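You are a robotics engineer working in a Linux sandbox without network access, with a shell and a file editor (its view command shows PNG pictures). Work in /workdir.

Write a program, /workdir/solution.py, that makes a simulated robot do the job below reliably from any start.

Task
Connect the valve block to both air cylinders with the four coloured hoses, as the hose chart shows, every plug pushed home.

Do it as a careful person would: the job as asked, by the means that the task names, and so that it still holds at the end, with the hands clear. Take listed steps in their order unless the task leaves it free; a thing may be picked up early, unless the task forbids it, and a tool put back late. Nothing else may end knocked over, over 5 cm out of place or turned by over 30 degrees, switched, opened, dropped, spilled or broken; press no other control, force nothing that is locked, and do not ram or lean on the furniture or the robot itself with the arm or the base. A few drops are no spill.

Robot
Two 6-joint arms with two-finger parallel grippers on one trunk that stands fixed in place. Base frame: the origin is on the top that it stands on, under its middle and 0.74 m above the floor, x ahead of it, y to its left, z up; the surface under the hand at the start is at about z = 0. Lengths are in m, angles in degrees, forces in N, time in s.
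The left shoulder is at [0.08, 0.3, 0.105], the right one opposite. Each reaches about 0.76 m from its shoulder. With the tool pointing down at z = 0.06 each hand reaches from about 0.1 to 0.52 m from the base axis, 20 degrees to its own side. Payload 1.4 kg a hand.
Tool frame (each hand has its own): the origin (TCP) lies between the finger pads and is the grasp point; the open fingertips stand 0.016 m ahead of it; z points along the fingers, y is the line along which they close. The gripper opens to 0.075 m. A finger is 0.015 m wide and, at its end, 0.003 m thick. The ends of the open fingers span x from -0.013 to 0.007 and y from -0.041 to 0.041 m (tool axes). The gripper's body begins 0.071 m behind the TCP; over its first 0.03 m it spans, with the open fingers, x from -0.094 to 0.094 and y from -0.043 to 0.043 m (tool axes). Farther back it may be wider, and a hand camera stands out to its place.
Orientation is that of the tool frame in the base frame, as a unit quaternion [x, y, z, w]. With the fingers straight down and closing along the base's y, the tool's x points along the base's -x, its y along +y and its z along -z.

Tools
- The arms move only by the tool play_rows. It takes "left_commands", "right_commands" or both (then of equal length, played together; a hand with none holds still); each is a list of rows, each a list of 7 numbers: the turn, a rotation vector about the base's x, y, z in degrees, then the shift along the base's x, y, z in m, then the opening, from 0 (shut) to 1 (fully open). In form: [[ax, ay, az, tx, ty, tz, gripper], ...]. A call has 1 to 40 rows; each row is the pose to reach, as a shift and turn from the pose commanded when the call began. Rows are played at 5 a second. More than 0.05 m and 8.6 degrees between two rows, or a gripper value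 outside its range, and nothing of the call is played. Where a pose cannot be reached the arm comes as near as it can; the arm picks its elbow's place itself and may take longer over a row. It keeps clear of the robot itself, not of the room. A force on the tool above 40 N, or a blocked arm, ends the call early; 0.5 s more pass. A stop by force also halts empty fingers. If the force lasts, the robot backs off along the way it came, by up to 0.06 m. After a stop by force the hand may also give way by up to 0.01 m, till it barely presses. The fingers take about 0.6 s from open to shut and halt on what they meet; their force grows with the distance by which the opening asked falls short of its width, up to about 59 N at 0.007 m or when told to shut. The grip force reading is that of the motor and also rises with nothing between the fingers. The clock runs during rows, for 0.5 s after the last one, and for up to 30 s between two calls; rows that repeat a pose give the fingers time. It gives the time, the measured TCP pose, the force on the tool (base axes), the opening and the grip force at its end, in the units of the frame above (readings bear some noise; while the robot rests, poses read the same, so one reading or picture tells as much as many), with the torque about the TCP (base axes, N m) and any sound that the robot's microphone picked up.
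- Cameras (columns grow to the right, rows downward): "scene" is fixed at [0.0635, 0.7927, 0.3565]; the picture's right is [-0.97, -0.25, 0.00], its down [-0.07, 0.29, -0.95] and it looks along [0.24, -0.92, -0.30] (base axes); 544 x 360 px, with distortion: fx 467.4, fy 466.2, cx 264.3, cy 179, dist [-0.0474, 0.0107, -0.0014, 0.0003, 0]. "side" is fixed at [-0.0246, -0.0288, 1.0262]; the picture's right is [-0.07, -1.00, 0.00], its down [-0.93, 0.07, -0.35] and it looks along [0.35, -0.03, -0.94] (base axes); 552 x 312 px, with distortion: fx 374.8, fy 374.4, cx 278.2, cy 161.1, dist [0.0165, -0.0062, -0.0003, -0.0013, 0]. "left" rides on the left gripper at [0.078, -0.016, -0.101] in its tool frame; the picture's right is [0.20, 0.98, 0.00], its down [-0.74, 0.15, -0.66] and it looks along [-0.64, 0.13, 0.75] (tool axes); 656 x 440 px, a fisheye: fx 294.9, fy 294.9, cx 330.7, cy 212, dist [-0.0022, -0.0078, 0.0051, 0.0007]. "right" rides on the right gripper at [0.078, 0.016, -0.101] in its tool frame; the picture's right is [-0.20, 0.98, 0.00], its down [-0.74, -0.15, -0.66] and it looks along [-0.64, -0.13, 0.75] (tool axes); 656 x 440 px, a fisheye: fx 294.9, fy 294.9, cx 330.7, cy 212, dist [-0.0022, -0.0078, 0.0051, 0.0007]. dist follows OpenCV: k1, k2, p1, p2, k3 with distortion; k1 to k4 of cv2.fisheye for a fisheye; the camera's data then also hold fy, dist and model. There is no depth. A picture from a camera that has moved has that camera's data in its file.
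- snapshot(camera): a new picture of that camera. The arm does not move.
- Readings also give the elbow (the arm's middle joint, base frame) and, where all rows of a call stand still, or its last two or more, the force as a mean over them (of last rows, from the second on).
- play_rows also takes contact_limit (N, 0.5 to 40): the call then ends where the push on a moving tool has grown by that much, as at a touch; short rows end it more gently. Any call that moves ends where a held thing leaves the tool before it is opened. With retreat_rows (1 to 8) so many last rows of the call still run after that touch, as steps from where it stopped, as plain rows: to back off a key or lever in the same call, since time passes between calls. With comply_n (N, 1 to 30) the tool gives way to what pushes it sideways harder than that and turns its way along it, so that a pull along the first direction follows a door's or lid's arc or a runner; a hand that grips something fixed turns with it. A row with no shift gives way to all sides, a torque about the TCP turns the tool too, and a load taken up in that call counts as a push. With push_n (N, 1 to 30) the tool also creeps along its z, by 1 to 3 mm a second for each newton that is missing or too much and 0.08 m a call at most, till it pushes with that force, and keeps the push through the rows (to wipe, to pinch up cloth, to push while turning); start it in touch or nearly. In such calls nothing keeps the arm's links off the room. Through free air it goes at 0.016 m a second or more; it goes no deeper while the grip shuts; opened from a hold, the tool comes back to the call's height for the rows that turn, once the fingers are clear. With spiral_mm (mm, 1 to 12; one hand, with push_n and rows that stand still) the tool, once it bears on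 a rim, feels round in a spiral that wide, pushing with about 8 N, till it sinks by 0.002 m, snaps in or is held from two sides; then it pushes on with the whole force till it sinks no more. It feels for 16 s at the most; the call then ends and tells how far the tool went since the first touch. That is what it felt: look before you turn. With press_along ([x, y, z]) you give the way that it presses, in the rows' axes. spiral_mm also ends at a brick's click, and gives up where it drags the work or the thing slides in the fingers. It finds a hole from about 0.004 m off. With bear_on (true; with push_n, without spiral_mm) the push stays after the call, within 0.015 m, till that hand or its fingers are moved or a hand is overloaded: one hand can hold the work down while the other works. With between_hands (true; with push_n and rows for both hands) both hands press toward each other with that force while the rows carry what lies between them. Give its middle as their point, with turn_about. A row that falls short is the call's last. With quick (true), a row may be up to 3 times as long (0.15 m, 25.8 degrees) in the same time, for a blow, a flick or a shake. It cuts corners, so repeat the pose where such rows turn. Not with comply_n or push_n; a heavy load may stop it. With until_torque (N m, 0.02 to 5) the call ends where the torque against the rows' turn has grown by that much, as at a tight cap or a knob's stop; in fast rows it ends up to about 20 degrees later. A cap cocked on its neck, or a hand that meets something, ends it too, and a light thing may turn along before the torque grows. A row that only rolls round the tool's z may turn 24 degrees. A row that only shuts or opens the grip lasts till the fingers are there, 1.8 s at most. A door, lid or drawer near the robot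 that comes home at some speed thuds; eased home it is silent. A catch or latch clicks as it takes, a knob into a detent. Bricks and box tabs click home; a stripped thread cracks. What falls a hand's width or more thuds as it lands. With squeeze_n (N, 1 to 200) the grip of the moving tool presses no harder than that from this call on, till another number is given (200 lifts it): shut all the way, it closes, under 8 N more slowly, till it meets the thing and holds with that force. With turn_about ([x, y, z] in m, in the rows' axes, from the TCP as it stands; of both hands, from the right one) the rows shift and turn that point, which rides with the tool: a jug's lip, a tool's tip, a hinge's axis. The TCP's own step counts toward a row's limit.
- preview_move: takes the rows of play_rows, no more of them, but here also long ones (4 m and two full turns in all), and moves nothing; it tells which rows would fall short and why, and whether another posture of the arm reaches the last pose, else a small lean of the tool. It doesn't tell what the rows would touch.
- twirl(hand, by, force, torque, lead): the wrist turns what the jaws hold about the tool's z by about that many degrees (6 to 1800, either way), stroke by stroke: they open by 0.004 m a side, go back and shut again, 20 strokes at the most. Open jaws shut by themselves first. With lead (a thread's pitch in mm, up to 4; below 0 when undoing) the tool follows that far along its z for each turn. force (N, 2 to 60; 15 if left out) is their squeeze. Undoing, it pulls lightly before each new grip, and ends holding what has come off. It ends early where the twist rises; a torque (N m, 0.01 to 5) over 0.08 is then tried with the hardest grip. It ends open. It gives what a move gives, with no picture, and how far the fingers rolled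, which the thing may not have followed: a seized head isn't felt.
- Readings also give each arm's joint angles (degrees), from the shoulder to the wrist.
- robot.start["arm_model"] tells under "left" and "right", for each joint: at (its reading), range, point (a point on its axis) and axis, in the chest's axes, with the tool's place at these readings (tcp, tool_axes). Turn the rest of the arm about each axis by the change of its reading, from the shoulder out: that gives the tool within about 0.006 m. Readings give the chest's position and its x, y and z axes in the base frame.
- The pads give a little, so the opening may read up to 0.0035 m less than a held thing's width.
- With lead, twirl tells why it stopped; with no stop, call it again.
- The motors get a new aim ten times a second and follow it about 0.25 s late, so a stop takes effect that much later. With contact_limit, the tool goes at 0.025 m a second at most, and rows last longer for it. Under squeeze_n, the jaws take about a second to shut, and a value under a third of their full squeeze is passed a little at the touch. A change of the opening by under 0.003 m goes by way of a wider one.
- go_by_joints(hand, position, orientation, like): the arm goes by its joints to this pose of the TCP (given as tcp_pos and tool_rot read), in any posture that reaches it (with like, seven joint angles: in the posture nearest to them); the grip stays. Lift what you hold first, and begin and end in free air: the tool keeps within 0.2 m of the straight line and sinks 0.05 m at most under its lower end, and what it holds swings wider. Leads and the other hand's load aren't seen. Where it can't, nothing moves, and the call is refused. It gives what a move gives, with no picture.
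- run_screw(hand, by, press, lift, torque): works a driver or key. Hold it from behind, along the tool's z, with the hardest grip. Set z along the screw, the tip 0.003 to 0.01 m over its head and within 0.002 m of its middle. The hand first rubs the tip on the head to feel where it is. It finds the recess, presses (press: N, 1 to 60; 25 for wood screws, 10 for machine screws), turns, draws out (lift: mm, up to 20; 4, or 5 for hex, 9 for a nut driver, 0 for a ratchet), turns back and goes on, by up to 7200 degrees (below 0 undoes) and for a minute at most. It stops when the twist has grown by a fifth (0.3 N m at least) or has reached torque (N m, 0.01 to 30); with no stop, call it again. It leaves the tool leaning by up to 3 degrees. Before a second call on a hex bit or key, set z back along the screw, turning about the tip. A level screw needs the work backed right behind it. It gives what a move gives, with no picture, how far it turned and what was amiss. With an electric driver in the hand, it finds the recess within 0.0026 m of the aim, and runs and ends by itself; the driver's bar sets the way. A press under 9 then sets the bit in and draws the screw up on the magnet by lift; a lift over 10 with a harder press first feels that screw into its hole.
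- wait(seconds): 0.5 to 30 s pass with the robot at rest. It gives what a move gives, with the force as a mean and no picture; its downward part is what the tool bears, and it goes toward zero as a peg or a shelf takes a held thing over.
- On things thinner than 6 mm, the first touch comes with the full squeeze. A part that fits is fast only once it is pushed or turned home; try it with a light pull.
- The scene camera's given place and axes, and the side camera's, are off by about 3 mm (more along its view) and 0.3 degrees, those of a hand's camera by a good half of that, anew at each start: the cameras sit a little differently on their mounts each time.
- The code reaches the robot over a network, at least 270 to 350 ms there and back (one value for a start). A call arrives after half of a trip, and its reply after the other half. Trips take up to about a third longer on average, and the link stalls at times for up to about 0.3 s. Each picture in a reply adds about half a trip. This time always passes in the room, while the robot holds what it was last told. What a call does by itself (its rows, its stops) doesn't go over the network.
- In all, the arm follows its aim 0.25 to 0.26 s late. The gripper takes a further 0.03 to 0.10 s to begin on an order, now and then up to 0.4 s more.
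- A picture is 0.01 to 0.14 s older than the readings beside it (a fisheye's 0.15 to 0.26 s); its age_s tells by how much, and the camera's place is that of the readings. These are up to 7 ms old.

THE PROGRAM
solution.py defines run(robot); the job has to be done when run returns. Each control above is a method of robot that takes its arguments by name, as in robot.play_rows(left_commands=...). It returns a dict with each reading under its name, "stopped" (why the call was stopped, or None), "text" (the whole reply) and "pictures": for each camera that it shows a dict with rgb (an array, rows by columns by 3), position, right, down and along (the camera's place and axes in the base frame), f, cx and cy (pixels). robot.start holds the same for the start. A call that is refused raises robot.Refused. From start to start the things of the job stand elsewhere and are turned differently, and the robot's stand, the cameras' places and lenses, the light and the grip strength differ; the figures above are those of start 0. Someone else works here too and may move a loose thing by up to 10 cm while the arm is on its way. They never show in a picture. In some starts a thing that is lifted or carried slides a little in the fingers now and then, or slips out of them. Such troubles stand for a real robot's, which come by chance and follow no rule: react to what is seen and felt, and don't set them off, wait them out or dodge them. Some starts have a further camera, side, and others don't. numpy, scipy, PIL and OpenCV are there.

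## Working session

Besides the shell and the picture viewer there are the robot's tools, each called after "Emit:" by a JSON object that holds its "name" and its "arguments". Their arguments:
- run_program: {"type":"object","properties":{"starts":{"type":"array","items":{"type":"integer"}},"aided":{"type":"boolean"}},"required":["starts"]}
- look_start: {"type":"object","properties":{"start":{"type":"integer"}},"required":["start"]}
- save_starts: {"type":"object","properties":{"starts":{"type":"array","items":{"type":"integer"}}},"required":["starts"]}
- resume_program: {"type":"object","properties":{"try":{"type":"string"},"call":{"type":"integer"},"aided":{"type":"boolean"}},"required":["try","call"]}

Start 0 reads:
t: 0.0
left_tcp_pos: [0.3965, 0.2948, 0.1146]
left_tool_rot: [-0.003, 1.0, -0.006, -0.008]
left_ft_force: [-0.4, -0.2, 0.8]
left_moment: [-0.01, 0.01, 0.01]
left_gripper_width: 0.0748
left_finger_force: 0.0
left_joint angles: [0.4, 25.2, 0.0, 76.2, 79.5, 89.3, 0.7]
left_elbow: [0.192, 0.2993, 0.3453]
right_tcp_pos: [0.3982, -0.295, 0.1206]
right_tool_rot: [0.001, 1.0, 0.005, -0.011]
right_ft_force: [0.3, -0.3, -0.2]
right_moment: [0.01, 0.0, -0.05]
right_gripper_width: 0.0746
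right_finger_force: 0.1
right_joint angles: [0.5, 26.1, 0.0, 73.7, 81.6, 89.3, 0.5]
right_elbow: [0.1932, -0.3004, 0.34]
chest position: [0.0001, -0.0, 0.1052]
chest axes: [[1.0, 0.0, 0.0], [0.0, 1.0, 0.0], [0.0, 0.0, 1.0]]
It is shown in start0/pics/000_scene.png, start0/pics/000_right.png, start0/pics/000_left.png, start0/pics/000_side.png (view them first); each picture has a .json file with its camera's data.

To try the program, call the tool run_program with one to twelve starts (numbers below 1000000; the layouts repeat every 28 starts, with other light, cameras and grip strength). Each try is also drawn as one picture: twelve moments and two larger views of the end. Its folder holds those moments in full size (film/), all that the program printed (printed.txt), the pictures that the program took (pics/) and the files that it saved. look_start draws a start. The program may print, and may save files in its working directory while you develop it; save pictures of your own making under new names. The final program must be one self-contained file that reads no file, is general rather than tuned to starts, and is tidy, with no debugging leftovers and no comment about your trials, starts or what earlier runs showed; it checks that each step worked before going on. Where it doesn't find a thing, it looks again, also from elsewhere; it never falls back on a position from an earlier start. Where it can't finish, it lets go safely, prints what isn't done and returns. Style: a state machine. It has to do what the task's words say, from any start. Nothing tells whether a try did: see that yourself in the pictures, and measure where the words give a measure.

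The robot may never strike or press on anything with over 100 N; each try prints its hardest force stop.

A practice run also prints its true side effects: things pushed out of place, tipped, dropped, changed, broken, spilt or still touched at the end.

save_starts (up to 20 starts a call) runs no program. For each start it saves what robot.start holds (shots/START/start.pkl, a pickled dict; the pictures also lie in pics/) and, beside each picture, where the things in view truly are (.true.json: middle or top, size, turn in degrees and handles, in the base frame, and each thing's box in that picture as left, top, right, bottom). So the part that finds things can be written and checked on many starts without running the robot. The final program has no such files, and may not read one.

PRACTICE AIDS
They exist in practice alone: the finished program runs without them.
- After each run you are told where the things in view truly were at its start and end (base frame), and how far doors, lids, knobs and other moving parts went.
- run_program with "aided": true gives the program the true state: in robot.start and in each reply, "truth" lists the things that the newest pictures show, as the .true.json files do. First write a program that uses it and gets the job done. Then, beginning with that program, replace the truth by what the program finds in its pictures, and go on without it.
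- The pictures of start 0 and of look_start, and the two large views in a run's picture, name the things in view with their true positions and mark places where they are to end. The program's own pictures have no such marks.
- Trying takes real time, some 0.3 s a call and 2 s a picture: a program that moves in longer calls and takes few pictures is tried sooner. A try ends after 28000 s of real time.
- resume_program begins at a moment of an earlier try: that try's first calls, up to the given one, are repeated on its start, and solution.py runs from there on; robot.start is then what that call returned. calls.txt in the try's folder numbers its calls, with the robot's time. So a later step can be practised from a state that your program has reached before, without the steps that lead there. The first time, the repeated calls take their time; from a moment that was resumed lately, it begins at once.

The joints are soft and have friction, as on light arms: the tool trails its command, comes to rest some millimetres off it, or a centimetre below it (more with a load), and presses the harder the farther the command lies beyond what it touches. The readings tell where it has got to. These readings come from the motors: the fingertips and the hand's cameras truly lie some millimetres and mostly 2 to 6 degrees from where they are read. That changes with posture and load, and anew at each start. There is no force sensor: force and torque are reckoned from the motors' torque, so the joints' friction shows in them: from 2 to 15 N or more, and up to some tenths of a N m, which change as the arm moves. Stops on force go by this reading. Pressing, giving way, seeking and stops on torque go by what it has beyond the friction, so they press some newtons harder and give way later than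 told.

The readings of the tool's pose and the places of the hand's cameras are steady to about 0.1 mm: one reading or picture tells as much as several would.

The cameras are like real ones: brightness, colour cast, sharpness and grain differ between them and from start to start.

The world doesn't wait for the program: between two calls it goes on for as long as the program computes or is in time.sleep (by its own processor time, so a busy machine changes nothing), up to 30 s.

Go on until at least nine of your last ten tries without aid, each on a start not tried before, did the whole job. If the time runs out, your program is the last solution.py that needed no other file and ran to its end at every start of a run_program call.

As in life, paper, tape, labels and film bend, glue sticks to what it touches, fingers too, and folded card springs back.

```bash
cd /workdir; ls -laR . | head -60; cat start0/pics/*.json; nproc; free -g; python3 -c "import cv2, scipy, numpy; print(cv2.__version__, scipy.__version__, numpy.__version__)"; python3 --version
```

```text
.:
total 16
drwxr-xr-x  4 agent agent 4096 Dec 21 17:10 .
drwxr-xr-x 22 root  root  4096 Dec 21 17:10 ..
drwxr-xr-x  2 agent agent 4096 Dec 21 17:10 pics
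drwxr-xr-x  3 agent agent 4096 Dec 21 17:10 start0

./pics:
total 8
drwxr-xr-x 2 agent agent 4096 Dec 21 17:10 .
drwxr-xr-x 4 agent agent 4096 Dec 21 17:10 ..

./start0:
total 12
drwxr-xr-x 3 agent agent 4096 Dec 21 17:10 .
drwxr-xr-x 4 agent agent 4096 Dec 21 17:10 ..
drwxr-xr-x 2 agent agent 4096 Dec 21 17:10 pics

./start0/pics:
total 1300
drwxr-xr-x 2 agent agent   4096 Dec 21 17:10 .
drwxr-xr-x 3 agent agent   4096 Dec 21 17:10 ..
-rw-r--r-- 1 agent agent    272 Jan  1  1970 000_left.json
-rw-r--r-- 1 agent agent 390104 Jan  1  1970 000_left.png
-rw-r--r-- 1 agent agent    276 Jan  1  1970 000_right.json
-rw-r--r-- 1 agent agent 350123 Jan  1  1970 000_right.png
-rw-r--r-- 1 agent agent    278 Jan  1  1970 000_scene.json
-rw-r--r-- 1 agent agent 294475 Jan  1  1970 000_scene.png
-rw-r--r-- 1 agent agent    279 Jan  1  1970 000_side.json
-rw-r--r-- 1 agent agent 264477 Jan  1  1970 000_side.png
{"position": [0.3207, 0.2796, 0.217], "right": [-0.2081, 0.978, -0.0106], "down": [0.7482, 0.1661, 0.6424], "along": [0.63, 0.1258, -0.7663], "f": 294.9, "cx": 330.7, "cy": 212.0, "fy": 294.9, "dist": [-0.0022, -0.0078, 0.0051, 0.0007], "model": "fisheye", "age_s": 0.181}{"position": [0.3231, -0.2794, 0.2232], "right": [0.2042, 0.979, 0.0047], "down": [0.7535, -0.1602, 0.6376], "along": [0.6249, -0.1267, -0.7704], "f": 294.9, "cx": 330.7, "cy": 212.0, "fy": 294.9, "dist": [-0.0022, -0.0078, 0.0051, 0.0007], "model": "fisheye", "age_s": 0.169}{"position": [0.0635, 0.7927, 0.3565], "right": [-0.9686, -0.2486, 0.0], "down": [-0.0747, 0.2912, -0.9537], "along": [0.2371, -0.9238, -0.3007], "f": 467.4, "cx": 264.3, "cy": 179.0, "fy": 466.2, "dist": [-0.0474, 0.0107, -0.0014, 0.0003, 0], "model": "radial", "age_s": 0.105}{"position": [-0.0246, -0.0288, 1.0262], "right": [-0.071, -0.9975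, 0.0], "down": [-0.9334, 0.0664, -0.3526], "along": [0.3517, -0.025, -0.9358], "f": 374.8, "cx": 278.2, "cy": 161.1, "fy": 374.4, "dist": [0.0165, -0.0062, -0.0003, -0.0013, 0], "model": "radial", "age_s": 0.115}2
               total        used        free      shared  buff/cache   available
Mem:               3           0           3           0           0           3
Swap:              0           0           0
4.12.0 1.16.1 2.3.5
Python 3.13.15
```

View /workdir/start0/pics/000_scene.png

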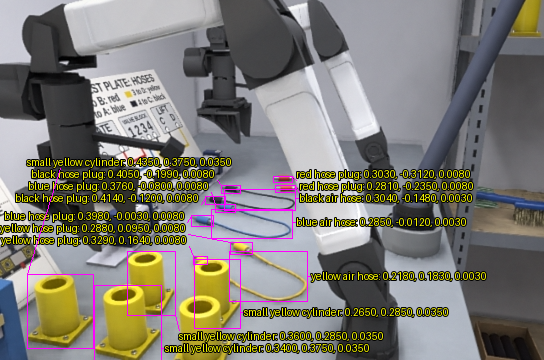

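View /workdir/start0/pics/000_right.png

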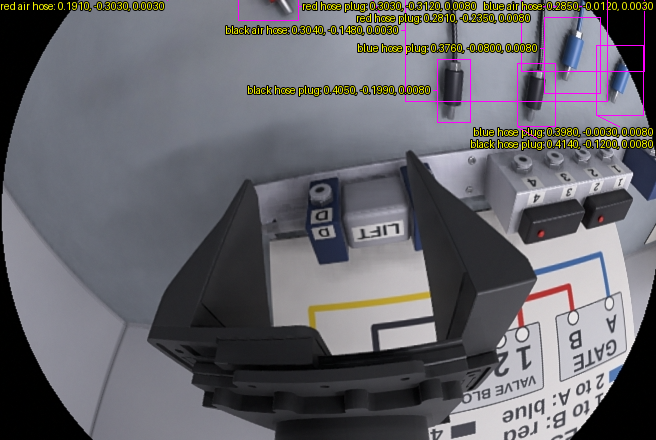

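View /workdir/start0/pics/000_left.png

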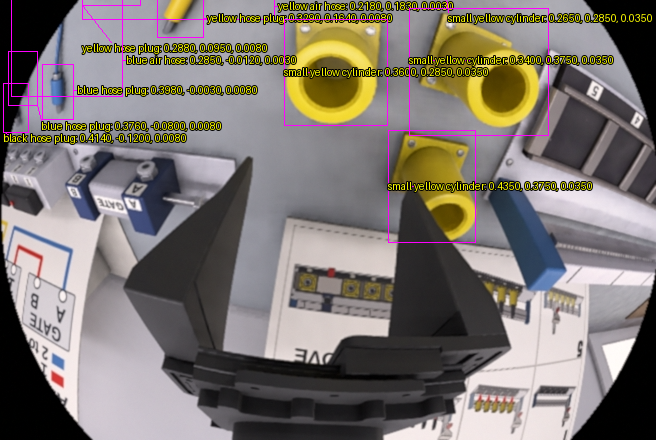

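View /workdir/start0/pics/000_side.png

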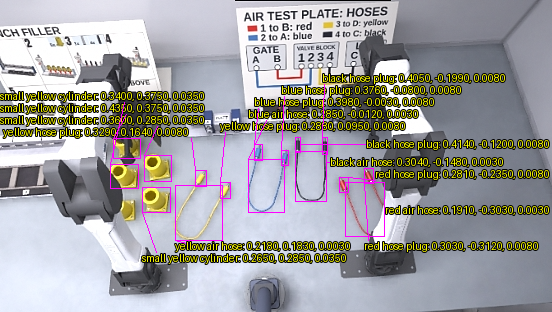

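Emit:
{"name": "save_starts", "arguments": {"starts": [0,1,2,3,4,5,6,7,8,9,10,11,12,13]}}

```text
shots/0: start.pkl, pics/000_scene.true.json, pics/000_right.true.json, pics/000_left.true.json, pics/000_side.true.json
shots/1: start.pkl, pics/000_scene.true.json, pics/000_right.true.json, pics/000_left.true.json, pics/000_side.true.json
shots/2: start.pkl, pics/000_scene.true.json, pics/000_right.true.json, pics/000_left.true.json, pics/000_side.true.json
shots/3: start.pkl, pics/000_scene.true.json, pics/000_right.true.json, pics/000_left.true.json, pics/000_side.true.json
shots/4: start.pkl, pics/000_scene.true.json, pics/000_right.true.json, pics/000_left.true.json, pics/000_side.true.json
shots/5: start.pkl, pics/000_scene.true.json, pics/000_right.true.json, pics/000_left.true.json, pics/000_side.true.json
shots/6: start.pkl, pics/000_scene.true.json, pics/000_right.true.json, pics/000_left.true.json, pics/000_side.true.json
shots/7: start.pkl, pics/000_scene.true.json, pics/000_right.true.json, pics/000_left.true.json, pics/000_side.true.json
shots/8: start.pkl, pics/000_scene.true.json, pics/000_right.true.json, pics/000_left.true.json, pics/000_side.true.json
shots/9: start.pkl, pics/000_scene.true.json, pics/000_right.true.json, pics/000_left.true.json, pics/000_side.true.json
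shots/10: start.pkl, pics/000_scene.true.json, pics/000_right.true.json, pics/000_left.true.json, pics/000_side.true.json
shots/11: start.pkl, pics/000_scene.true.json, pics/000_right.true.json, pics/000_left.true.json, pics/000_side.true.json
shots/12: start.pkl, pics/000_scene.true.json, pics/000_right.true.json, pics/000_left.true.json, pics/000_side.true.json
shots/13: start.pkl, pics/000_scene.true.json, pics/000_right.true.json, pics/000_left.true.json, pics/000_side.true.json
```

Emit:
{"name": "save_starts", "arguments": {"starts": [14,15,16,17,18,19,20,21,22,23,24,25,26,27]}}

```text
shots/14: start.pkl, pics/000_scene.true.json, pics/000_right.true.json, pics/000_left.true.json, pics/000_side.true.json
shots/15: start.pkl, pics/000_scene.true.json, pics/000_right.true.json, pics/000_left.true.json, pics/000_side.true.json
shots/16: start.pkl, pics/000_scene.true.json, pics/000_right.true.json, pics/000_left.true.json, pics/000_side.true.json
shots/17: start.pkl, pics/000_scene.true.json, pics/000_right.true.json, pics/000_left.true.json, pics/000_side.true.json
shots/18: start.pkl, pics/000_scene.true.json, pics/000_right.true.json, pics/000_left.true.json, pics/000_side.true.json
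shots/19: start.pkl, pics/000_scene.true.json, pics/000_right.true.json, pics/000_left.true.json, pics/000_side.true.json
shots/20: start.pkl, pics/000_scene.true.json, pics/000_right.true.json, pics/000_left.true.json, pics/000_side.true.json
shots/21: start.pkl, pics/000_scene.true.json, pics/000_right.true.json, pics/000_left.true.json, pics/000_side.true.json
shots/22: start.pkl, pics/000_scene.true.json, pics/000_right.true.json, pics/000_left.true.json, pics/000_side.true.json
shots/23: start.pkl, pics/000_scene.true.json, pics/000_right.true.json, pics/000_left.true.json, pics/000_side.true.json
shots/24: start.pkl, pics/000_scene.true.json, pics/000_right.true.json, pics/000_left.true.json, pics/000_side.true.json
shots/25: start.pkl, pics/000_scene.true.json, pics/000_right.true.json, pics/000_left.true.json, pics/000_side.true.json
shots/26: start.pkl, pics/000_scene.true.json, pics/000_right.true.json, pics/000_left.true.json, pics/000_side.true.json
shots/27: start.pkl, pics/000_scene.true.json, pics/000_right.true.json, pics/000_left.true.json, pics/000_side.true.json
```

```bash
cd /workdir; ls shots/0 shots/0/pics; cat shots/0/pics/000_side.true.json; python3 -c "
import pickle
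s=pickle.load(open('shots/0/start.pkl','rb'))
for k,v in s.items():
    if k=='pictures':
        for c,p in v.items(): print(c,{a:(b if a!='rgb' else b.shape) for a,b in p.items()})
    else: print(k,v)
"
```

```text
shots/0:
pics
start.pkl

shots/0/pics:
000_left.json
000_left.png
000_left.true.json
000_right.json
000_right.png
000_right.true.json
000_scene.json
000_scene.png
000_scene.true.json
000_side.json
000_side.png
000_side.true.json
{"time_s": 0.0, "things": [{"name": "yellow air hose", "centre": [0.218, 0.183, 0.003], "corners": [[0.156, 0.184, 0.002], [0.266, 0.108, 0.007], [0.308, 0.177, 0.007], [0.185, 0.233, 0.002]], "top_z": 0.007, "box": [175, 185, 222, 240]}, {"name": "yellow hose plug", "centre": [0.329, 0.164, 0.008], "size": [0.015, 0.015, 0.042], "yaw": -121.0, "tilt": 90, "foot_top_z": [0.0, 0.015], "box": [195, 170, 206, 186]}, {"name": "yellow hose plug", "centre": [0.288, 0.095, 0.008], "size": [0.015, 0.015, 0.042], "yaw": -121.0, "tilt": 90, "foot_top_z": [0.0, 0.015], "box": [220, 182, 230, 198]}, {"name": "blue air hose", "centre": [0.285, -0.012, 0.003], "corners": [[0.222, -0.019, 0.002], [0.352, -0.073, 0.007], [0.374, 0.004, 0.007], [0.241, 0.027, 0.002]], "top_z": 0.007, "box": [248, 159, 284, 212]}, {"name": "blue hose plug", "centre": [0.398, -0.003, 0.008], "size": [0.015, 0.015, 0.042], "yaw": -106.0, "tilt": 90, "foot_top_z": [0.0, 0.015], "box": [254, 144, 262, 160]}, {"name": "blue hose plug", "centre": [0.376, -0.08, 0.008], "size": [0.015, 0.015, 0.042], "yaw": -106.0, "tilt": 90, "foot_top_z": [0.0, 0.015], "box": [281, 150, 288, 165]}, {"name": "black air hose", "centre": [0.304, -0.148, 0.003], "corners": [[0.245, -0.169, 0.002], [0.38, -0.196, 0.007], [0.389, -0.117, 0.007], [0.25, -0.118, 0.002]], "top_z": 0.007, "box": [295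, 151, 326, 201]}, {"name": "black hose plug", "centre": [0.414, -0.12, 0.008], "size": [0.015, 0.015, 0.042], "yaw": -97.0, "tilt": 90, "foot_top_z": [0.0, 0.015], "box": [295, 137, 300, 152]}, {"name": "black hose plug", "centre": [0.405, -0.199, 0.008], "size": [0.015, 0.015, 0.042], "yaw": -97.0, "tilt": 90, "foot_top_z": [0.0, 0.015], "box": [322, 137, 327, 154]}, {"name": "red air hose", "centre": [0.191, -0.303, 0.003], "corners": [[0.136, -0.284, 0.002], [0.149, -0.346, 0.002], [0.279, -0.319, 0.007], [0.257, -0.242, 0.007]], "top_z": 0.007, "box": [345, 182, 384, 236]}, {"name": "red hose plug", "centre": [0.281, -0.235, 0.008], "size": [0.015, 0.015, 0.042], "yaw": -74.0, "tilt": 90, "foot_top_z": [0.0, 0.015], "box": [339, 177, 348, 192]}, {"name": "red hose plug", "centre": [0.303, -0.312, 0.008], "size": [0.015, 0.015, 0.042], "yaw": -74.0, "tilt": 90, "foot_top_z": [0.0, 0.015], "box": [364, 168, 373, 183]}, {"name": "small yellow cylinder", "centre": [0.36, 0.285, 0.035], "size": [0.056, 0.056, 0.07], "yaw": -83.0, "tilt": 0, "foot_top_z": [0.0, 0.07], "box": [144, 155, 171, 181]}, {"name": "small yellow cylinder", "centre": [0.435, 0.375, 0.035], "size": [0.056, 0.056, 0.07], "yaw": -88.0, "tilt": 0, "foot_top_z": [0.0, 0.07], "box": [113, 138, 140, 158]}, {"name": "small yellow cylinder", "centre": [0.34, 0.375, 0.035], "size": [0.056, 0.056, 0.07], "yaw": -93.0, "tilt": 0, "foot_top_z": [0.0, 0.07], "box": [110, 164, 138, 188]}, {"name": "small yellow cylinder", "centre": [0.265, 0.285, 0.035], "size": [0.056, 0.056, 0.07], "yaw": -96.0, "tilt": 0, "foot_top_z": [0.0, 0.07], "box": [142, 187, 170, 212]}]}stopped None
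text t: 0.0
left_tcp_pos: [0.3965, 0.2948, 0.1146]
left_tool_rot: [-0.003, 1.0, -0.006, -0.008]
left_ft_force: [-0.4, -0.2, 0.8]
left_moment: [-0.01, 0.01, 0.01]
left_gripper_width: 0.0748
left_finger_force: 0.0
left_joint angles: [0.4, 25.2, 0.0, 76.2, 79.5, 89.3, 0.7]
left_elbow: [0.192, 0.2993, 0.3453]
right_tcp_pos: [0.3982, -0.295, 0.1206]
right_tool_rot: [0.001, 1.0, 0.005, -0.011]
right_ft_force: [0.3, -0.3, -0.2]
right_moment: [0.01, 0.0, -0.05]
right_gripper_width: 0.0746
right_finger_force: 0.1
right_joint angles: [0.5, 26.1, 0.0, 73.7, 81.6, 89.3, 0.5]
right_elbow: [0.1932, -0.3004, 0.34]
chest position: [0.0001, -0.0, 0.1052]
chest axes: [[1.0, 0.0, 0.0], [0.0, 1.0, 0.0], [0.0, 0.0, 1.0]]
t 0.0
left_tcp_pos [0.3965, 0.2948, 0.1146]
left_tool_rot [-0.003, 1.0, -0.006, -0.008]
left_ft_force [-0.4, -0.2, 0.8]
left_moment [-0.01, 0.01, 0.01]
left_gripper_width 0.0748
left_finger_force 0.0
left_joint angles [0.4, 25.2, 0.0, 76.2, 79.5, 89.3, 0.7]
left_elbow [0.192, 0.2993, 0.3453]
right_tcp_pos [0.3982, -0.295, 0.1206]
right_tool_rot [0.001, 1.0, 0.005, -0.011]
right_ft_force [0.3, -0.3, -0.2]
right_moment [0.01, 0.0, -0.05]
right_gripper_width 0.0746
right_finger_force 0.1
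right_joint angles [0.5, 26.1, 0.0, 73.7, 81.6, 89.3, 0.5]
right_elbow [0.1932, -0.3004, 0.34]
chest position [0.0001, -0.0, 0.1052]
chest axes [[1.0, 0.0, 0.0], [0.0, 1.0, 0.0], [0.0, 0.0, 1.0]]
scene {'position': array([0.0635, 0.7927, 0.3565]), 'right': array([-0.9686, -0.2486,  0.    ]), 'down': array([-0.0747,  0.2912, -0.9537]), 'along': array([ 0.2371, -0.9238, -0.3007]), 'f': 467.4, 'cx': 264.3, 'cy': 179.0, 'fy': 466.2, 'dist': array([-0.0474,  0.0107, -0.0014,  0.0003,  0.    ]), 'model': 'radial', 'age_s': 0.105, 'rgb': (360, 544, 3)}
right {'position': array([ 0.3231, -0.2794,  0.2232]), 'right': array([0.2042, 0.979 , 0.0047]), 'down': array([ 0.7535, -0.1602,  0.6376]), 'along': array([ 0.6249, -0.1267, -0.7704]), 'f': 294.9, 'cx': 330.7, 'cy': 212.0, 'fy': 294.9, 'dist': array([-0.0022, -0.0078,  0.0051,  0.0007]), 'model': 'fisheye', 'age_s': 0.169, 'rgb': (440, 656, 3)}
left {'position': array([0.3207, 0.2796, 0.217 ]), 'right': array([-0.2081,  0.978 , -0.0106]), 'down': array([0.7482, 0.1661, 0.6424]), 'along': array([ 0.63  ,  0.1258, -0.7663]), 'f': 294.9, 'cx': 330.7, 'cy': 212.0, 'fy': 294.9, 'dist': array([-0.0022, -0.0078,  0.0051,  0.0007]), 'model': 'fisheye', 'age_s': 0.181, 'rgb': (440, 656, 3)}
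side {'position': array([-0.0246, -0.0288,  1.0262]), 'right': array([-0.071 , -0.9975,  0.    ]), 'down': array([-0.9334,  0.0664, -0.3526]), 'along': array([ 0.3517, -0.025 , -0.9358]), 'f': 374.8, 'cx': 278.2, 'cy': 161.1, 'fy': 374.4, 'dist': array([ 0.0165, -0.0062, -0.0003, -0.0013,  0.    ]), 'model': 'radial', 'age_s': 0.115, 'rgb': (312, 552, 3)}
arm_model {'left': {'at': [0.44, 25.16, 0.0, 76.24, 79.5, 89.26, 0.72], 'range': [[-148.0, 173.0], [-88.0, 118.0], [0.0, 0.0], [2.0, 175.0], [-88.0, 88.0], [2.0, 178.0], [-118.0, 118.0]], 'point': [[0.06, 0.3, -0.0409], [0.08, 0.2998, 0.0], [0.08, 0.2998, 0.0], [0.1922, 0.299, 0.239], [0.4443, 0.297, 0.2494], [0.4826, 0.2967, 0.1748], [0.4425, 0.2966, 0.1401]], 'axis': [[0.0, 0.0, -1.0], [0.0077, 1.0, 0.0], [0.0, 0.0, 0.0], [0.0077, 1.0, 0.0], [0.0077, 1.0, 0.0], [0.9998, -0.0077, -0.0157], [0.0158, 0.0127, 0.9998]], 'slides': [False, False, False, False, False, False, False], 'tcp': [0.3965, 0.2947, 0.0098], 'tool_axes': [[-0.9999, -0.0049, 0.0158], [-0.0051, 0.9999, -0.0126], [-0.0158, -0.0127, -0.9998]]}, 'right': {'at': [0.49, 26.1, 0.0, 73.68, 81.56, 89.35, 0.54], 'range': [[-148.0, 173.0], [-88.0, 118.0], [0.0, 0.0], [2.0, 175.0], [-88.0, 88.0], [2.0, 178.0], [-118.0, 118.0]], 'point': [[0.06, -0.3, -0.0409], [0.08, -0.2998, 0.0], [0.08, -0.2998, 0.0], [0.1961, -0.2988, 0.2371], [0.4477, -0.2967, 0.2547], [0.4855, -0.2964, 0.1798], [0.4452, -0.2963, 0.1454]], 'axis': [[0.0, 0.0, 1.0], [-0.0085, 1.0, 0.0], [0.0, 0.0, 0.0], [-0.0085, 1.0, 0.0], [-0.0085, 1.0, 0.0], [-0.9997, -0.0085, 0.0233], [-0.0234, 0.0112, -0.9997]], 'slides': [False, False, False, False, False, False, False], 'tcp': [0.3981, -0.2948, 0.0155], 'tool_axes': [[-0.9997, 0.0009, 0.0234], [0.0011, 0.9999, 0.0111], [-0.0234, 0.0112, -0.9997]]}}
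```

```bash
cd /workdir; mkdir -p dev; cat > dev/mont.py <<'E'
import cv2, sys, numpy as np
def mont(files, out, cols=3, scale=1.0, labels=None):
    ims=[cv2.imread(f) if isinstance(f,str) else f for f in files]
    ims=[cv2.resize(i,None,fx=scale,fy=scale,interpolation=cv2.INTER_AREA if scale<1 else cv2.INTER_CUBIC) for i in ims]
    h=max(i.shape[0] for i in ims); w=max(i.shape[1] for i in ims)
    rows=(len(ims)+cols-1)//cols
    M=np.zeros((rows*h,cols*w,3),np.uint8)
    for k,i in enumerate(ims):
        i=i.copy()
        if labels: cv2.putText(i,str(labels[k]),(3,16),0,0.55,(0,255,0),2)
        M[(k//cols)*h:(k//cols)*h+i.shape[0],(k%cols)*w:(k%cols)*w+i.shape[1]]=i
    cv2.imwrite(out,M)
if __name__=='__main__':
    mont(sys.argv[4:],sys.argv[1],int(sys.argv[2]),float(sys.argv[3]),[f.split('/')[-1][:-4] for f in sys.argv[4:]])
E
cd dev; python3 -c "
from mont import mont
for a in range(0,28,12):
    r=list(range(a,min(a+12,28)))
    mont([f'../shots/{i}/pics/000_side.png' for i in r],f'side{a}.png',3,1.0,r)
"; python3 -c "
import pickle
for i in range(28):
    s=pickle.load(open(f'../shots/{i}/start.pkl','rb'))
    print(i,[(c,p['rgb'].shape[:2],p['position'].round(2).tolist(),p['f']) for c,p in s['pictures'].items() if c!='left'], s['left_tcp_pos'])
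"
```

```text
0 [('scene', (360, 544), [0.06, 0.79, 0.36], 467.4), ('right', (440, 656), [0.32, -0.28, 0.22], 294.9), ('side', (312, 552), [-0.02, -0.03, 1.03], 374.8)] [0.3965, 0.2948, 0.1146]
1 [('scene', (360, 544), [0.32, 0.85, 0.32], 467.4), ('right', (440, 656), [0.32, -0.28, 0.22], 294.9), ('side', (312, 552), [-0.08, 0.43, 0.88], 390.6)] [0.3987, 0.2947, 0.1097]
2 [('scene', (360, 544), [0.21, 0.85, 0.39], 467.4), ('right', (440, 656), [0.32, -0.28, 0.22], 294.9), ('side', (312, 552), [0.04, -0.06, 1.03], 337.4)] [0.3968, 0.2944, 0.1234]
3 [('scene', (360, 544), [0.24, 0.84, 0.39], 467.4), ('right', (440, 656), [0.32, -0.28, 0.22], 294.9), ('side', (312, 552), [0.05, -0.06, 1.03], 334.9)] [0.3991, 0.2946, 0.1144]
4 [('scene', (360, 544), [-0.34, -0.13, 0.71], 467.4), ('right', (440, 656), [0.23, -0.28, 0.23], 294.9), ('side', (312, 552), [0.99, 0.36, 0.69], 383.7)] [0.3982, 0.2946, 0.1253]
5 [('scene', (360, 544), [0.1, 0.81, 0.44], 467.4), ('right', (440, 656), [0.32, -0.28, 0.22], 294.9), ('side', (312, 552), [-0.08, -0.04, 0.99], 345.2)] [0.3974, 0.2946, 0.1153]
6 [('scene', (360, 544), [0.28, 0.85, 0.32], 467.4), ('right', (440, 656), [0.32, -0.28, 0.22], 294.9), ('side', (312, 552), [-0.16, 0.42, 0.84], 392.5)] [0.3984, 0.2944, 0.1161]
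7 [('scene', (360, 544), [0.23, 0.84, 0.36], 467.4), ('right', (440, 656), [0.32, -0.28, 0.22], 294.9), ('side', (312, 552), [-0.16, -0.35, 0.88], 375.5)] [0.3987, 0.2946, 0.1155]
8 [('scene', (360, 544), [0.14, 0.83, 0.42], 467.4), ('right', (440, 656), [0.32, -0.28, 0.22], 294.9), ('side', (312, 552), [-0.03, -0.1, 1.01], 335.3)] [0.398, 0.295, 0.1165]
9 [('scene', (360, 544), [0.15, 0.8, 0.48], 423.3), ('right', (440, 656), [0.32, -0.28, 0.22], 294.9), ('side', (312, 552), [-0.17, -0.35, 0.86], 378.1)] [0.3991, 0.2943, 0.1156]
10 [('scene', (360, 544), [0.83, 0.77, 0.32], 467.4), ('right', (440, 656), [0.22, -0.23, 0.23], 294.9), ('side', (312, 552), [-0.17, -0.07, 0.87], 371.0)] [0.3981, 0.2947, 0.1279]
11 [('scene', (360, 544), [0.25, 0.83, 0.4], 467.4), ('right', (440, 656), [0.32, -0.28, 0.22], 294.9), ('side', (312, 552), [-0.19, -0.09, 1.32], 424.4)] [0.3983, 0.2949, 0.1154]
12 [('scene', (360, 544), [-0.09, 0.02, 0.63], 238.2), ('right', (440, 656), [0.32, -0.28, 0.22], 294.9), ('side', (312, 552), [0.13, 0.82, 0.6], 390.3)] [0.3977, 0.2946, 0.1164]
13 [('scene', (360, 544), [0.35, 0.85, 0.39], 467.4), ('right', (440, 656), [0.32, -0.28, 0.23], 294.9), ('side', (312, 552), [-0.02, 0.04, 1.03], 355.4)] [0.399, 0.295, 0.1179]
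14 [('scene', (360, 544), [0.04, 0.78, 0.41], 467.4), ('right', (440, 656), [0.32, -0.28, 0.22], 294.9), ('side', (312, 552), [-0.12, 0.65, 1.13], 424.4)] [0.3964, 0.2948, 0.1156]
15 [('scene', (360, 544), [-0.18, -0.58, 0.66], 467.4), ('right', (440, 656), [0.32, -0.28, 0.22], 294.9), ('side', (312, 552), [-0.02, -0.02, 1.01], 354.7)] [0.3987, 0.2949, 0.1082]
16 [('scene', (360, 544), [0.06, 0.81, 0.36], 467.4), ('right', (440, 656), [0.32, -0.28, 0.22], 294.9), ('side', (312, 552), [-0.4, 0.8, 0.84], 424.4)] [0.3993, 0.2945, 0.1132]
17 [('scene', (360, 544), [0.22, 0.89, 0.44], 467.4), ('right', (440, 656), [0.32, -0.28, 0.23], 294.9), ('side', (312, 552), [0.02, -0.48, 0.84], 404.0)] [0.3973, 0.2939, 0.1208]
18 [('scene', (360, 544), [0.09, 0.8, 0.43], 467.4), ('right', (440, 656), [0.32, -0.28, 0.22], 294.9), ('side', (312, 552), [0.02, -0.01, 1.04], 370.0)] [0.3985, 0.2942, 0.115]
19 [('scene', (360, 544), [0.16, 0.83, 0.4], 467.4), ('right', (440, 656), [0.32, -0.28, 0.22], 294.9), ('side', (312, 552), [-0.43, 0.81, 1.42], 424.4)] [0.3966, 0.2951, 0.1097]
20 [('scene', (360, 544), [0.22, 0.81, 0.49], 447.5), ('right', (440, 656), [0.32, -0.28, 0.23], 294.9), ('side', (312, 552), [-0.12, -0.04, 0.98], 354.5)] [0.3981, 0.2953, 0.1255]
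21 [('scene', (360, 544), [0.19, 0.84, 0.34], 467.4), ('right', (440, 656), [0.32, -0.28, 0.22], 294.9), ('side', (312, 552), [0.07, -0.46, 0.88], 424.4)] [0.3996, 0.2949, 0.1158]
22 [('scene', (360, 544), [0.1, 0.77, 0.46], 467.4), ('right', (440, 656), [0.32, -0.28, 0.23], 294.9), ('side', (312, 552), [0.07, -0.07, 1.06], 311.0)] [0.3968, 0.2948, 0.1204]
23 [('scene', (360, 544), [0.3, 0.82, 0.43], 467.4), ('right', (440, 656), [0.32, -0.28, 0.22], 294.9), ('side', (312, 552), [0.02, -0.09, 1.02], 331.5)] [0.3962, 0.2952, 0.1158]
24 [('scene', (360, 544), [0.3, 0.84, 0.36], 467.4), ('right', (440, 656), [0.32, -0.28, 0.22], 294.9), ('side', (312, 552), [-0.2, 0.41, 0.82], 396.5)] [0.3973, 0.2957, 0.1152]
25 [('scene', (360, 544), [0.27, 0.75, 0.6], 459.1), ('right', (440, 656), [0.32, -0.28, 0.22], 294.9), ('side', (312, 552), [-0.47, 0.79, 1.4], 424.4)] [0.3979, 0.2943, 0.1155]
26 [('scene', (360, 544), [0.35, 0.83, 0.36], 467.4), ('right', (440, 656), [0.32, -0.28, 0.23], 294.9), ('side', (312, 552), [-0.03, -0.06, 1.01], 336.9)] [0.3979, 0.294, 0.1103]
27 [('scene', (360, 544), [0.26, 0.84, 0.39], 467.4), ('right', (440, 656), [0.32, -0.28, 0.22], 294.9), ('side', (312, 552), [-0.09, -0.38, 0.89], 389.0)] [0.3918, 0.2943, 0.1194]
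```

View /workdir/dev/side0.png

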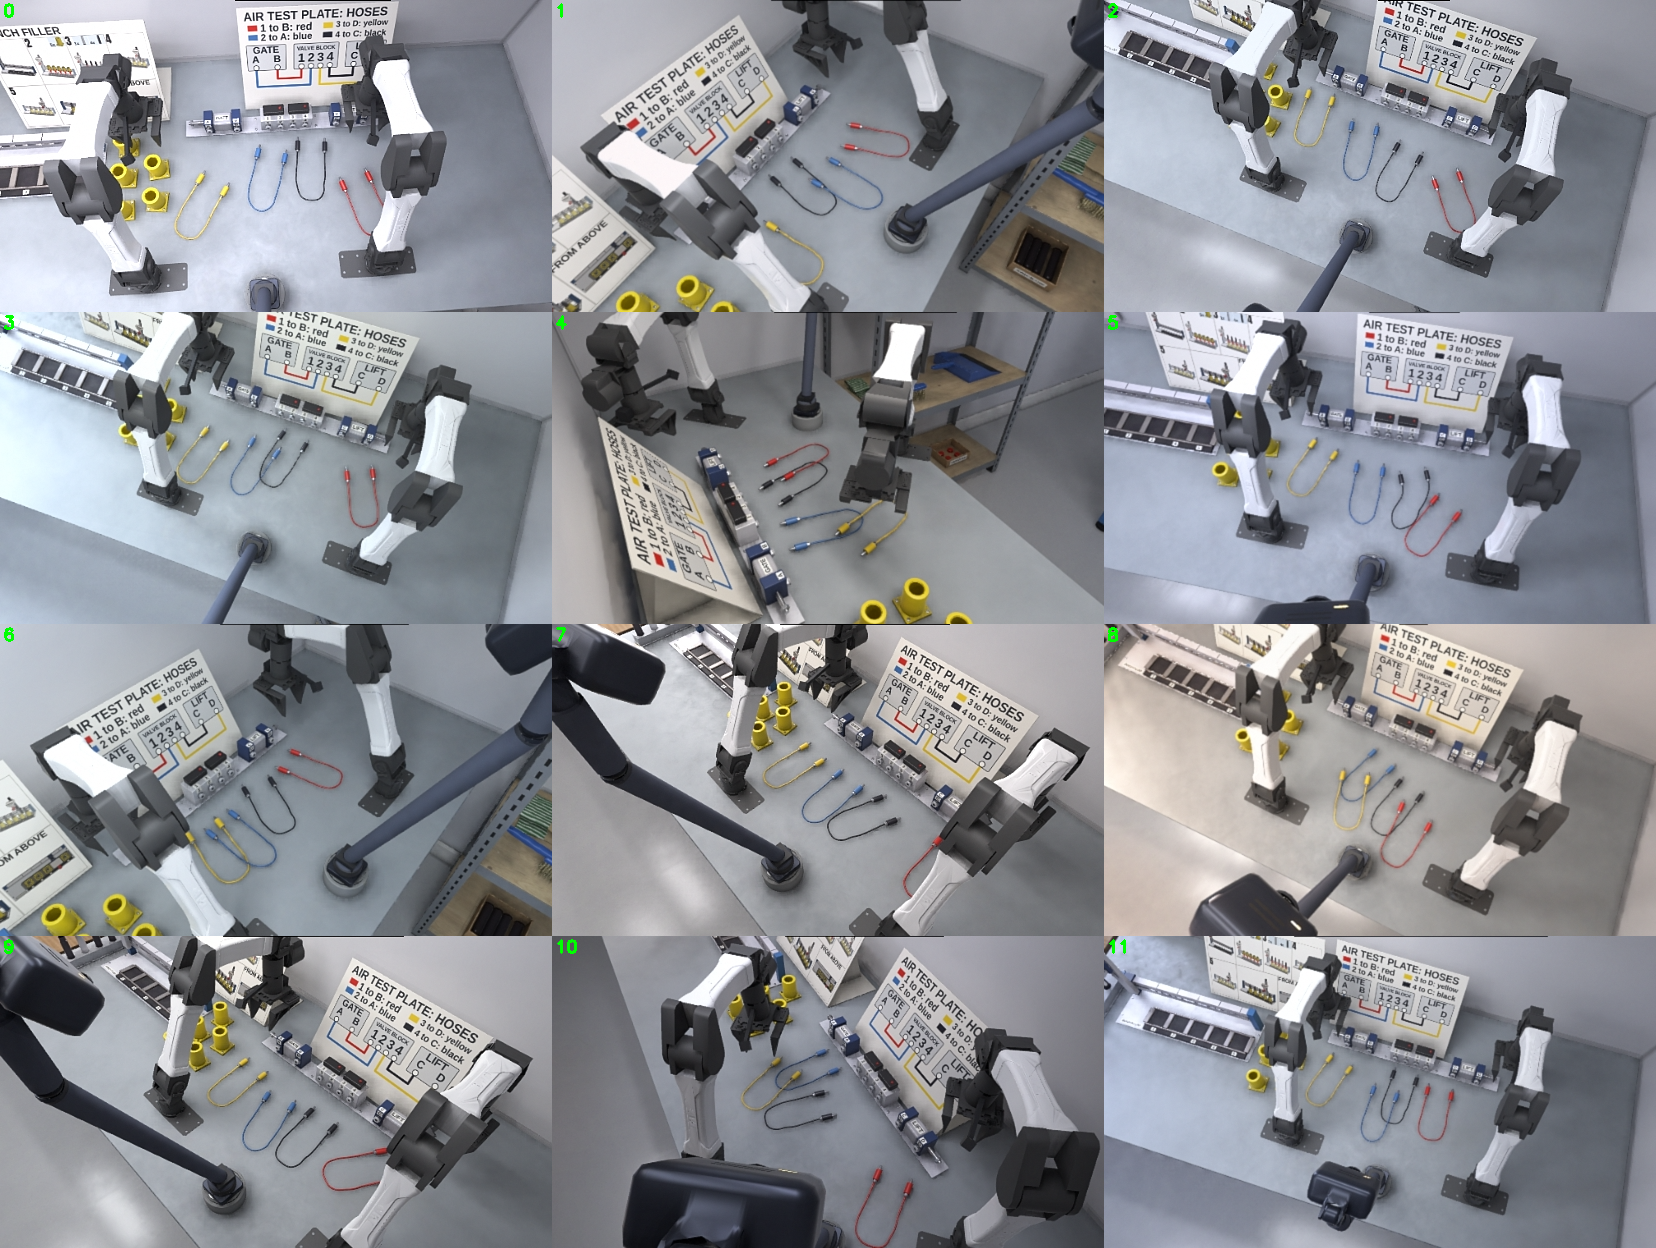

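View /workdir/dev/side12.png

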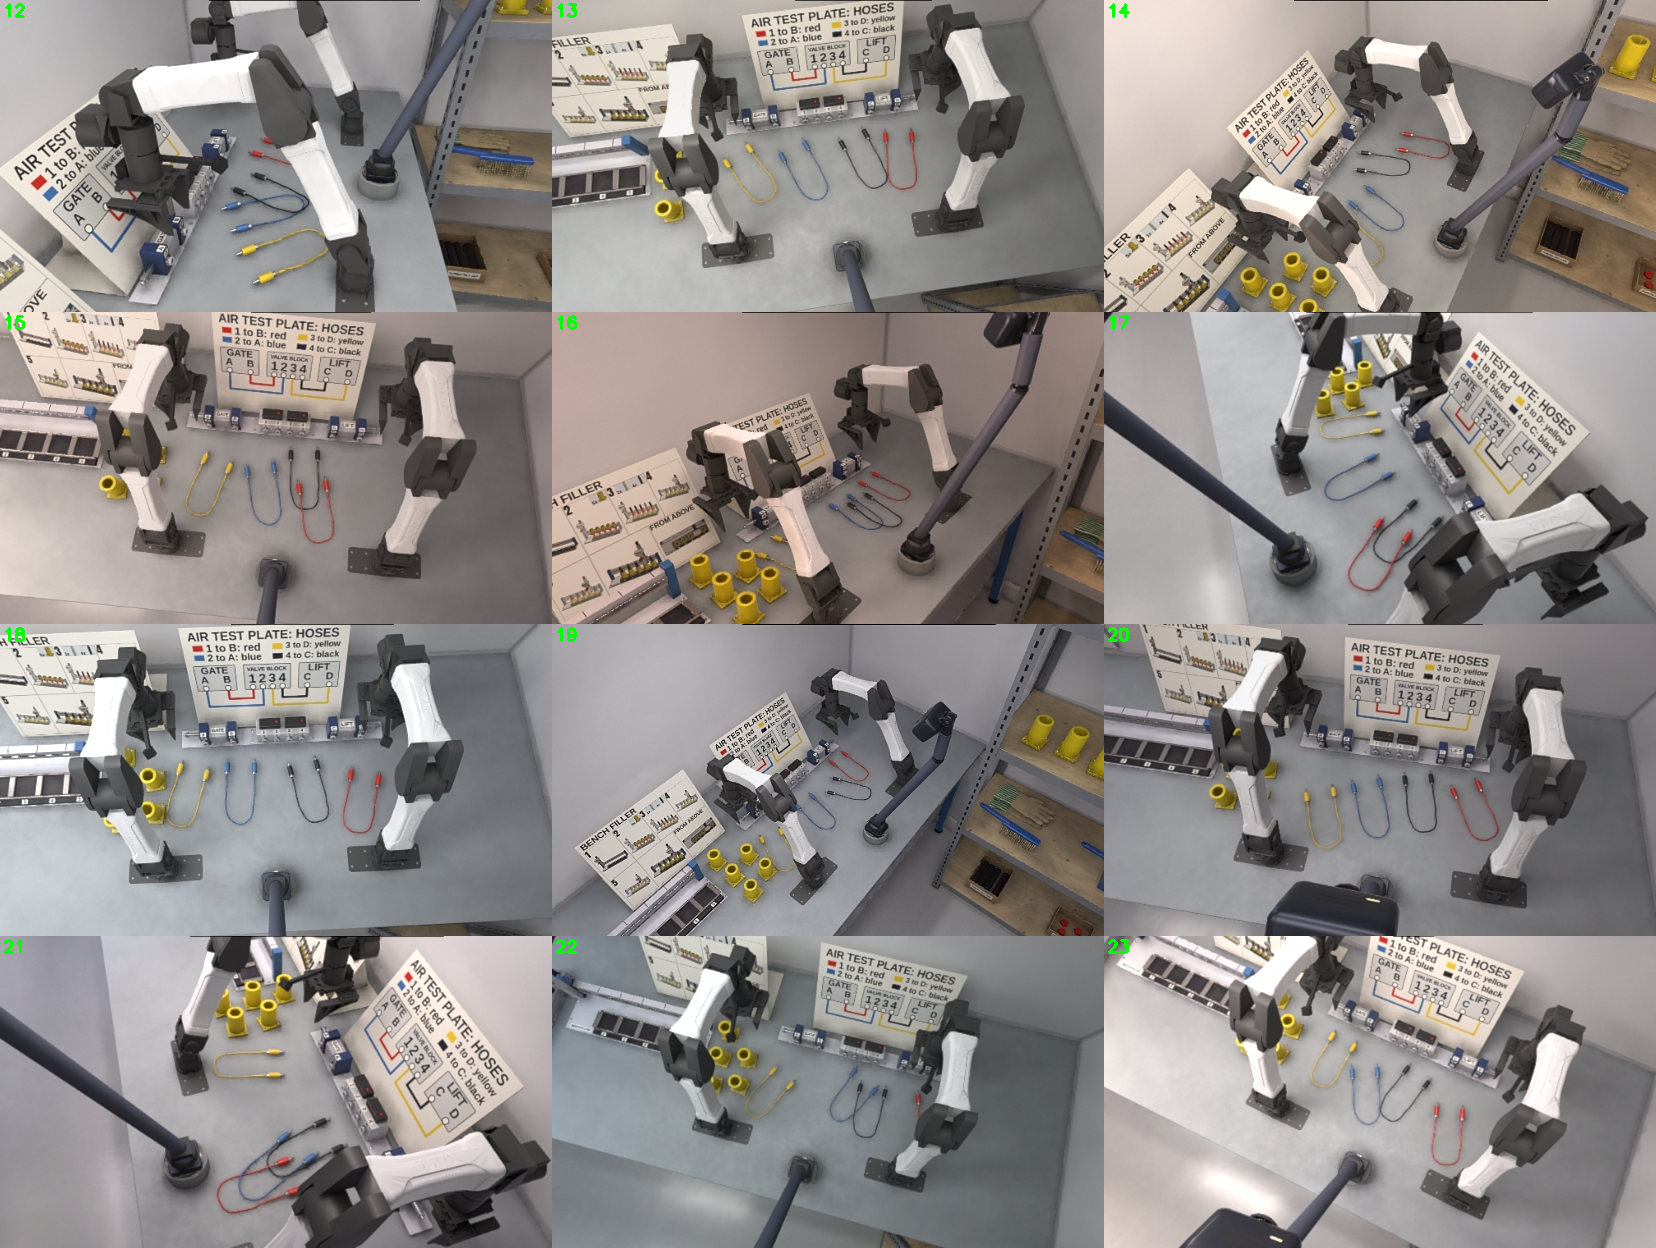

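```bash
cd /workdir/dev; python3 -c "
import json,glob
for i in range(28):
    P={}
    for f in glob.glob(f'../shots/{i}/pics/*.true.json'):
        for t in json.load(open(f))['things']:
            if 'plug' in t['name']:
                P[(t['name'][:3],tuple(t['centre']))]=t['yaw']
            elif 'hose' not in t['name'] and 'yellow cyl' not in t['name']: print(t['name'])
    print(i,' '.join(f'{k[0]}({k[1][0]:.2f},{k[1][1]:.2f},{k[1][2]*1000:.0f};{v:.0f})' for k,v in sorted(P.items())))
"
```

```text
0 bla(0.41,-0.20,8;-97) bla(0.41,-0.12,8;-97) blu(0.38,-0.08,8;-106) blu(0.40,-0.00,8;-106) red(0.28,-0.23,8;-74) red(0.30,-0.31,8;-74) yel(0.29,0.10,8;-121) yel(0.33,0.16,8;-121)
1 bla(0.34,-0.02,8;-100) bla(0.36,0.06,8;-100) blu(0.26,0.00,8;-89) blu(0.26,-0.08,8;-90) red(0.25,-0.14,8;-69) red(0.28,-0.22,8;-69) yel(0.28,0.24,8;-88) yel(0.28,0.17,8;-88)
2 bla(0.29,-0.10,8;-98) bla(0.30,-0.02,8;-98) blu(0.32,0.14,8;-80) blu(0.33,0.06,8;-80) red(0.24,-0.16,8;-51) red(0.29,-0.23,8;-51) yel(0.36,0.31,8;-86) yel(0.37,0.23,8;-86)
3 bla(0.35,-0.04,7;-100) bla(0.36,0.04,7;-105) blu(0.30,0.03,8;-104) blu(0.31,0.12,8;-99) red(0.31,-0.19,8;-66) red(0.34,-0.26,8;-66) yel(0.27,0.20,8;-107) yel(0.29,0.27,8;-107)
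4 bla(0.32,-0.01,8;-120) bla(0.36,0.06,8;-120) blu(0.43,0.10,8;-144) blu(0.49,0.14,8;-144) red(0.23,-0.03,7;-123) red(0.28,0.03,7;-122) yel(0.42,0.22,8;-120) yel(0.46,0.29,8;-120)
5 bla(0.29,-0.03,8;-70) bla(0.32,-0.11,8;-70) blu(0.30,0.10,8;-88) blu(0.30,0.02,8;-88) red(0.20,-0.21,8;-119) red(0.24,-0.14,8;-119) yel(0.33,0.18,8;-109) yel(0.35,0.26,8;-109)
6 bla(0.32,-0.11,8;-113) bla(0.35,-0.04,8;-113) blu(0.33,0.04,7;-90) blu(0.33,0.12,7;-90) red(0.33,-0.16,8;-77) red(0.34,-0.24,8;-77) yel(0.33,0.08,8;-102) yel(0.36,0.16,8;-104)
7 bla(0.30,-0.09,8;-110) bla(0.33,-0.01,8;-110) blu(0.31,0.13,8;-87) blu(0.31,0.05,8;-87) red(0.35,-0.20,8;-87) red(0.35,-0.28,8;-87) yel(0.30,0.20,8;-95) yel(0.30,0.28,8;-95)
8 bla(0.27,-0.09,8;-100) bla(0.28,-0.02,8;-104) blu(0.31,0.03,8;-109) blu(0.34,0.10,8;-109) red(0.19,-0.15,7;-95) red(0.21,-0.05,7;-88) yel(0.23,0.16,8;-76) yel(0.25,0.08,8;-75)
9 bla(0.32,0.02,8;-86) bla(0.33,-0.06,8;-86) blu(0.27,0.14,8;-72) blu(0.30,0.07,8;-72) red(0.32,-0.26,8;-124) red(0.36,-0.20,8;-124) yel(0.32,0.28,8;-88) yel(0.32,0.20,8;-88)
10 bla(0.32,0.08,8;-148) bla(0.39,0.12,8;-148) blu(0.48,0.11,8;-136) blu(0.53,0.16,8;-136) red(0.19,-0.16,8;-99) red(0.20,-0.08,8;-99) yel(0.43,0.21,8;-112) yel(0.46,0.28,8;-113)
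11 bla(0.37,-0.02,8;-91) bla(0.37,0.06,8;-91) blu(0.29,0.02,7;-91) blu(0.29,0.10,7;-90) red(0.35,-0.07,8;-87) red(0.35,-0.15,8;-87) yel(0.34,0.20,8;-104) yel(0.36,0.28,8;-104)
12 bla(0.31,0.00,7;-110) bla(0.34,0.07,8;-115) blu(0.31,0.20,8;-61) blu(0.35,0.13,8;-57) red(0.31,-0.18,8;-105) red(0.33,-0.10,8;-105) yel(0.23,0.33,8;-53) yel(0.28,0.27,8;-53)
13 bla(0.33,-0.04,8;-72) bla(0.36,-0.11,8;-71) blu(0.32,0.15,8;-69) blu(0.35,0.07,8;-69) red(0.33,-0.25,8;-96) red(0.34,-0.17,8;-96) yel(0.32,0.32,8;-61) yel(0.36,0.25,8;-61)
14 bla(0.38,-0.12,8;-71) bla(0.41,-0.19,8;-71) blu(0.31,-0.06,8;-104) blu(0.33,0.01,8;-104) red(0.29,-0.27,8;-76) red(0.31,-0.34,8;-76) yel(0.31,0.06,8;-109) yel(0.34,0.14,8;-109)
15 bla(0.35,-0.02,8;-85) bla(0.36,-0.10,8;-85) blu(0.29,0.11,8;-74) blu(0.31,0.03,8;-74) red(0.25,-0.05,8;-78) red(0.27,-0.13,8;-78) yel(0.30,0.16,8;-106) yel(0.32,0.24,8;-106)
16 bla(0.29,-0.16,7;-96) bla(0.30,-0.08,7;-97) blu(0.33,-0.12,8;-97) blu(0.34,-0.04,8;-97) red(0.35,-0.20,8;-90) red(0.35,-0.28,8;-90) yel(0.34,0.27,8;-75) yel(0.36,0.19,8;-75)
17 bla(0.32,0.05,8;-65) bla(0.36,-0.02,8;-65) blu(0.28,0.24,8;-78) blu(0.30,0.16,8;-78) red(0.22,0.03,8;-51) red(0.27,-0.03,8;-53) yel(0.34,0.33,8;-102) yel(0.35,0.41,8;-102)
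18 bla(0.33,-0.06,8;-79) bla(0.34,-0.14,8;-79) blu(0.34,0.05,8;-93) blu(0.35,0.13,8;-93) red(0.28,-0.31,8;-105) red(0.30,-0.23,8;-105) yel(0.33,0.19,8;-107) yel(0.35,0.26,8;-107)
19 bla(0.27,-0.04,8;-67) bla(0.30,-0.12,8;-67) blu(0.32,0.01,8;-99) blu(0.33,0.09,8;-99) red(0.36,-0.26,8;-96) red(0.37,-0.18,8;-96) yel(0.30,0.22,8;-113) yel(0.33,0.30,8;-113)
20 bla(0.35,-0.04,8;-77) bla(0.36,-0.11,8;-77) blu(0.30,0.11,8;-68) blu(0.33,0.04,8;-68) red(0.33,-0.18,8;-63) red(0.36,-0.26,8;-63) yel(0.24,0.25,8;-69) yel(0.27,0.17,8;-69)
21 bla(0.34,0.02,8;-81) bla(0.35,-0.06,8;-81) blu(0.24,0.01,7;-64) blu(0.28,-0.06,7;-70) red(0.22,-0.05,8;-86) red(0.22,-0.13,8;-88) yel(0.27,0.19,8;-107) yel(0.30,0.27,8;-107)
22 bla(0.32,-0.12,8;-88) bla(0.32,-0.20,8;-89) blu(0.32,-0.17,7;-115) blu(0.37,-0.08,7;-109) red(0.34,-0.32,8;-74) red(0.36,-0.39,8;-74) yel(0.26,0.12,8;-116) yel(0.30,0.19,8;-116)
23 bla(0.33,-0.09,8;-102) bla(0.35,-0.01,8;-102) blu(0.27,0.14,8;-60) blu(0.30,0.07,8;-60) red(0.27,-0.15,8;-72) red(0.29,-0.22,8;-71) yel(0.34,0.18,8;-93) yel(0.35,0.26,8;-93)
24 bla(0.29,0.09,8;-88) bla(0.29,0.01,8;-89) blu(0.34,-0.07,8;-92) blu(0.35,0.01,8;-92) red(0.25,-0.24,8;-116) red(0.29,-0.17,8;-116) yel(0.27,0.18,8;-108) yel(0.30,0.25,8;-108)
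25 bla(0.34,-0.02,8;-102) bla(0.36,0.06,8;-102) blu(0.25,0.02,8;-81) blu(0.27,-0.06,8;-82) red(0.33,-0.14,8;-117) red(0.36,-0.07,8;-117) yel(0.25,0.23,8;-65) yel(0.28,0.16,8;-65)
26 bla(0.28,-0.11,8;-117) bla(0.31,-0.04,8;-117) blu(0.25,-0.05,7;-112) blu(0.28,0.02,7;-111) red(0.27,-0.17,8;-59) red(0.31,-0.24,8;-59) yel(0.29,0.19,8;-96) yel(0.30,0.27,8;-96)
27 bla(0.33,-0.10,8;-95) bla(0.33,-0.02,8;-95) blu(0.27,0.12,8;-87) blu(0.28,0.04,8;-87) red(0.30,-0.19,8;-64) red(0.33,-0.26,8;-64) yel(0.28,0.18,8;-109) yel(0.30,0.26,8;-109)
```

```bash
cd /workdir/dev; python3 -c "
import cv2
from mont import mont
a=cv2.imread('../shots/0/pics/000_scene.png')[20:200,0:300]
b=cv2.imread('../shots/12/pics/000_side.png')[60:260,50:320]
c=cv2.imread('../shots/4/pics/000_side.png')[0:200,20:380]
d=cv2.imread('../shots/10/pics/000_scene.png')
mont([cv2.resize(a,None,fx=2.6,fy=2.6,interpolation=cv2.INTER_CUBIC),cv2.resize(b,None,fx=2.6,fy=2.6,interpolation=cv2.INTER_CUBIC),cv2.resize(c,None,fx=2.2,fy=2.2,interpolation=cv2.INTER_CUBIC),cv2.resize(d,None,fx=1.45,fy=1.45,interpolation=cv2.INTER_CUBIC)],'z.png',2)
"
```

```text
(no output)
```

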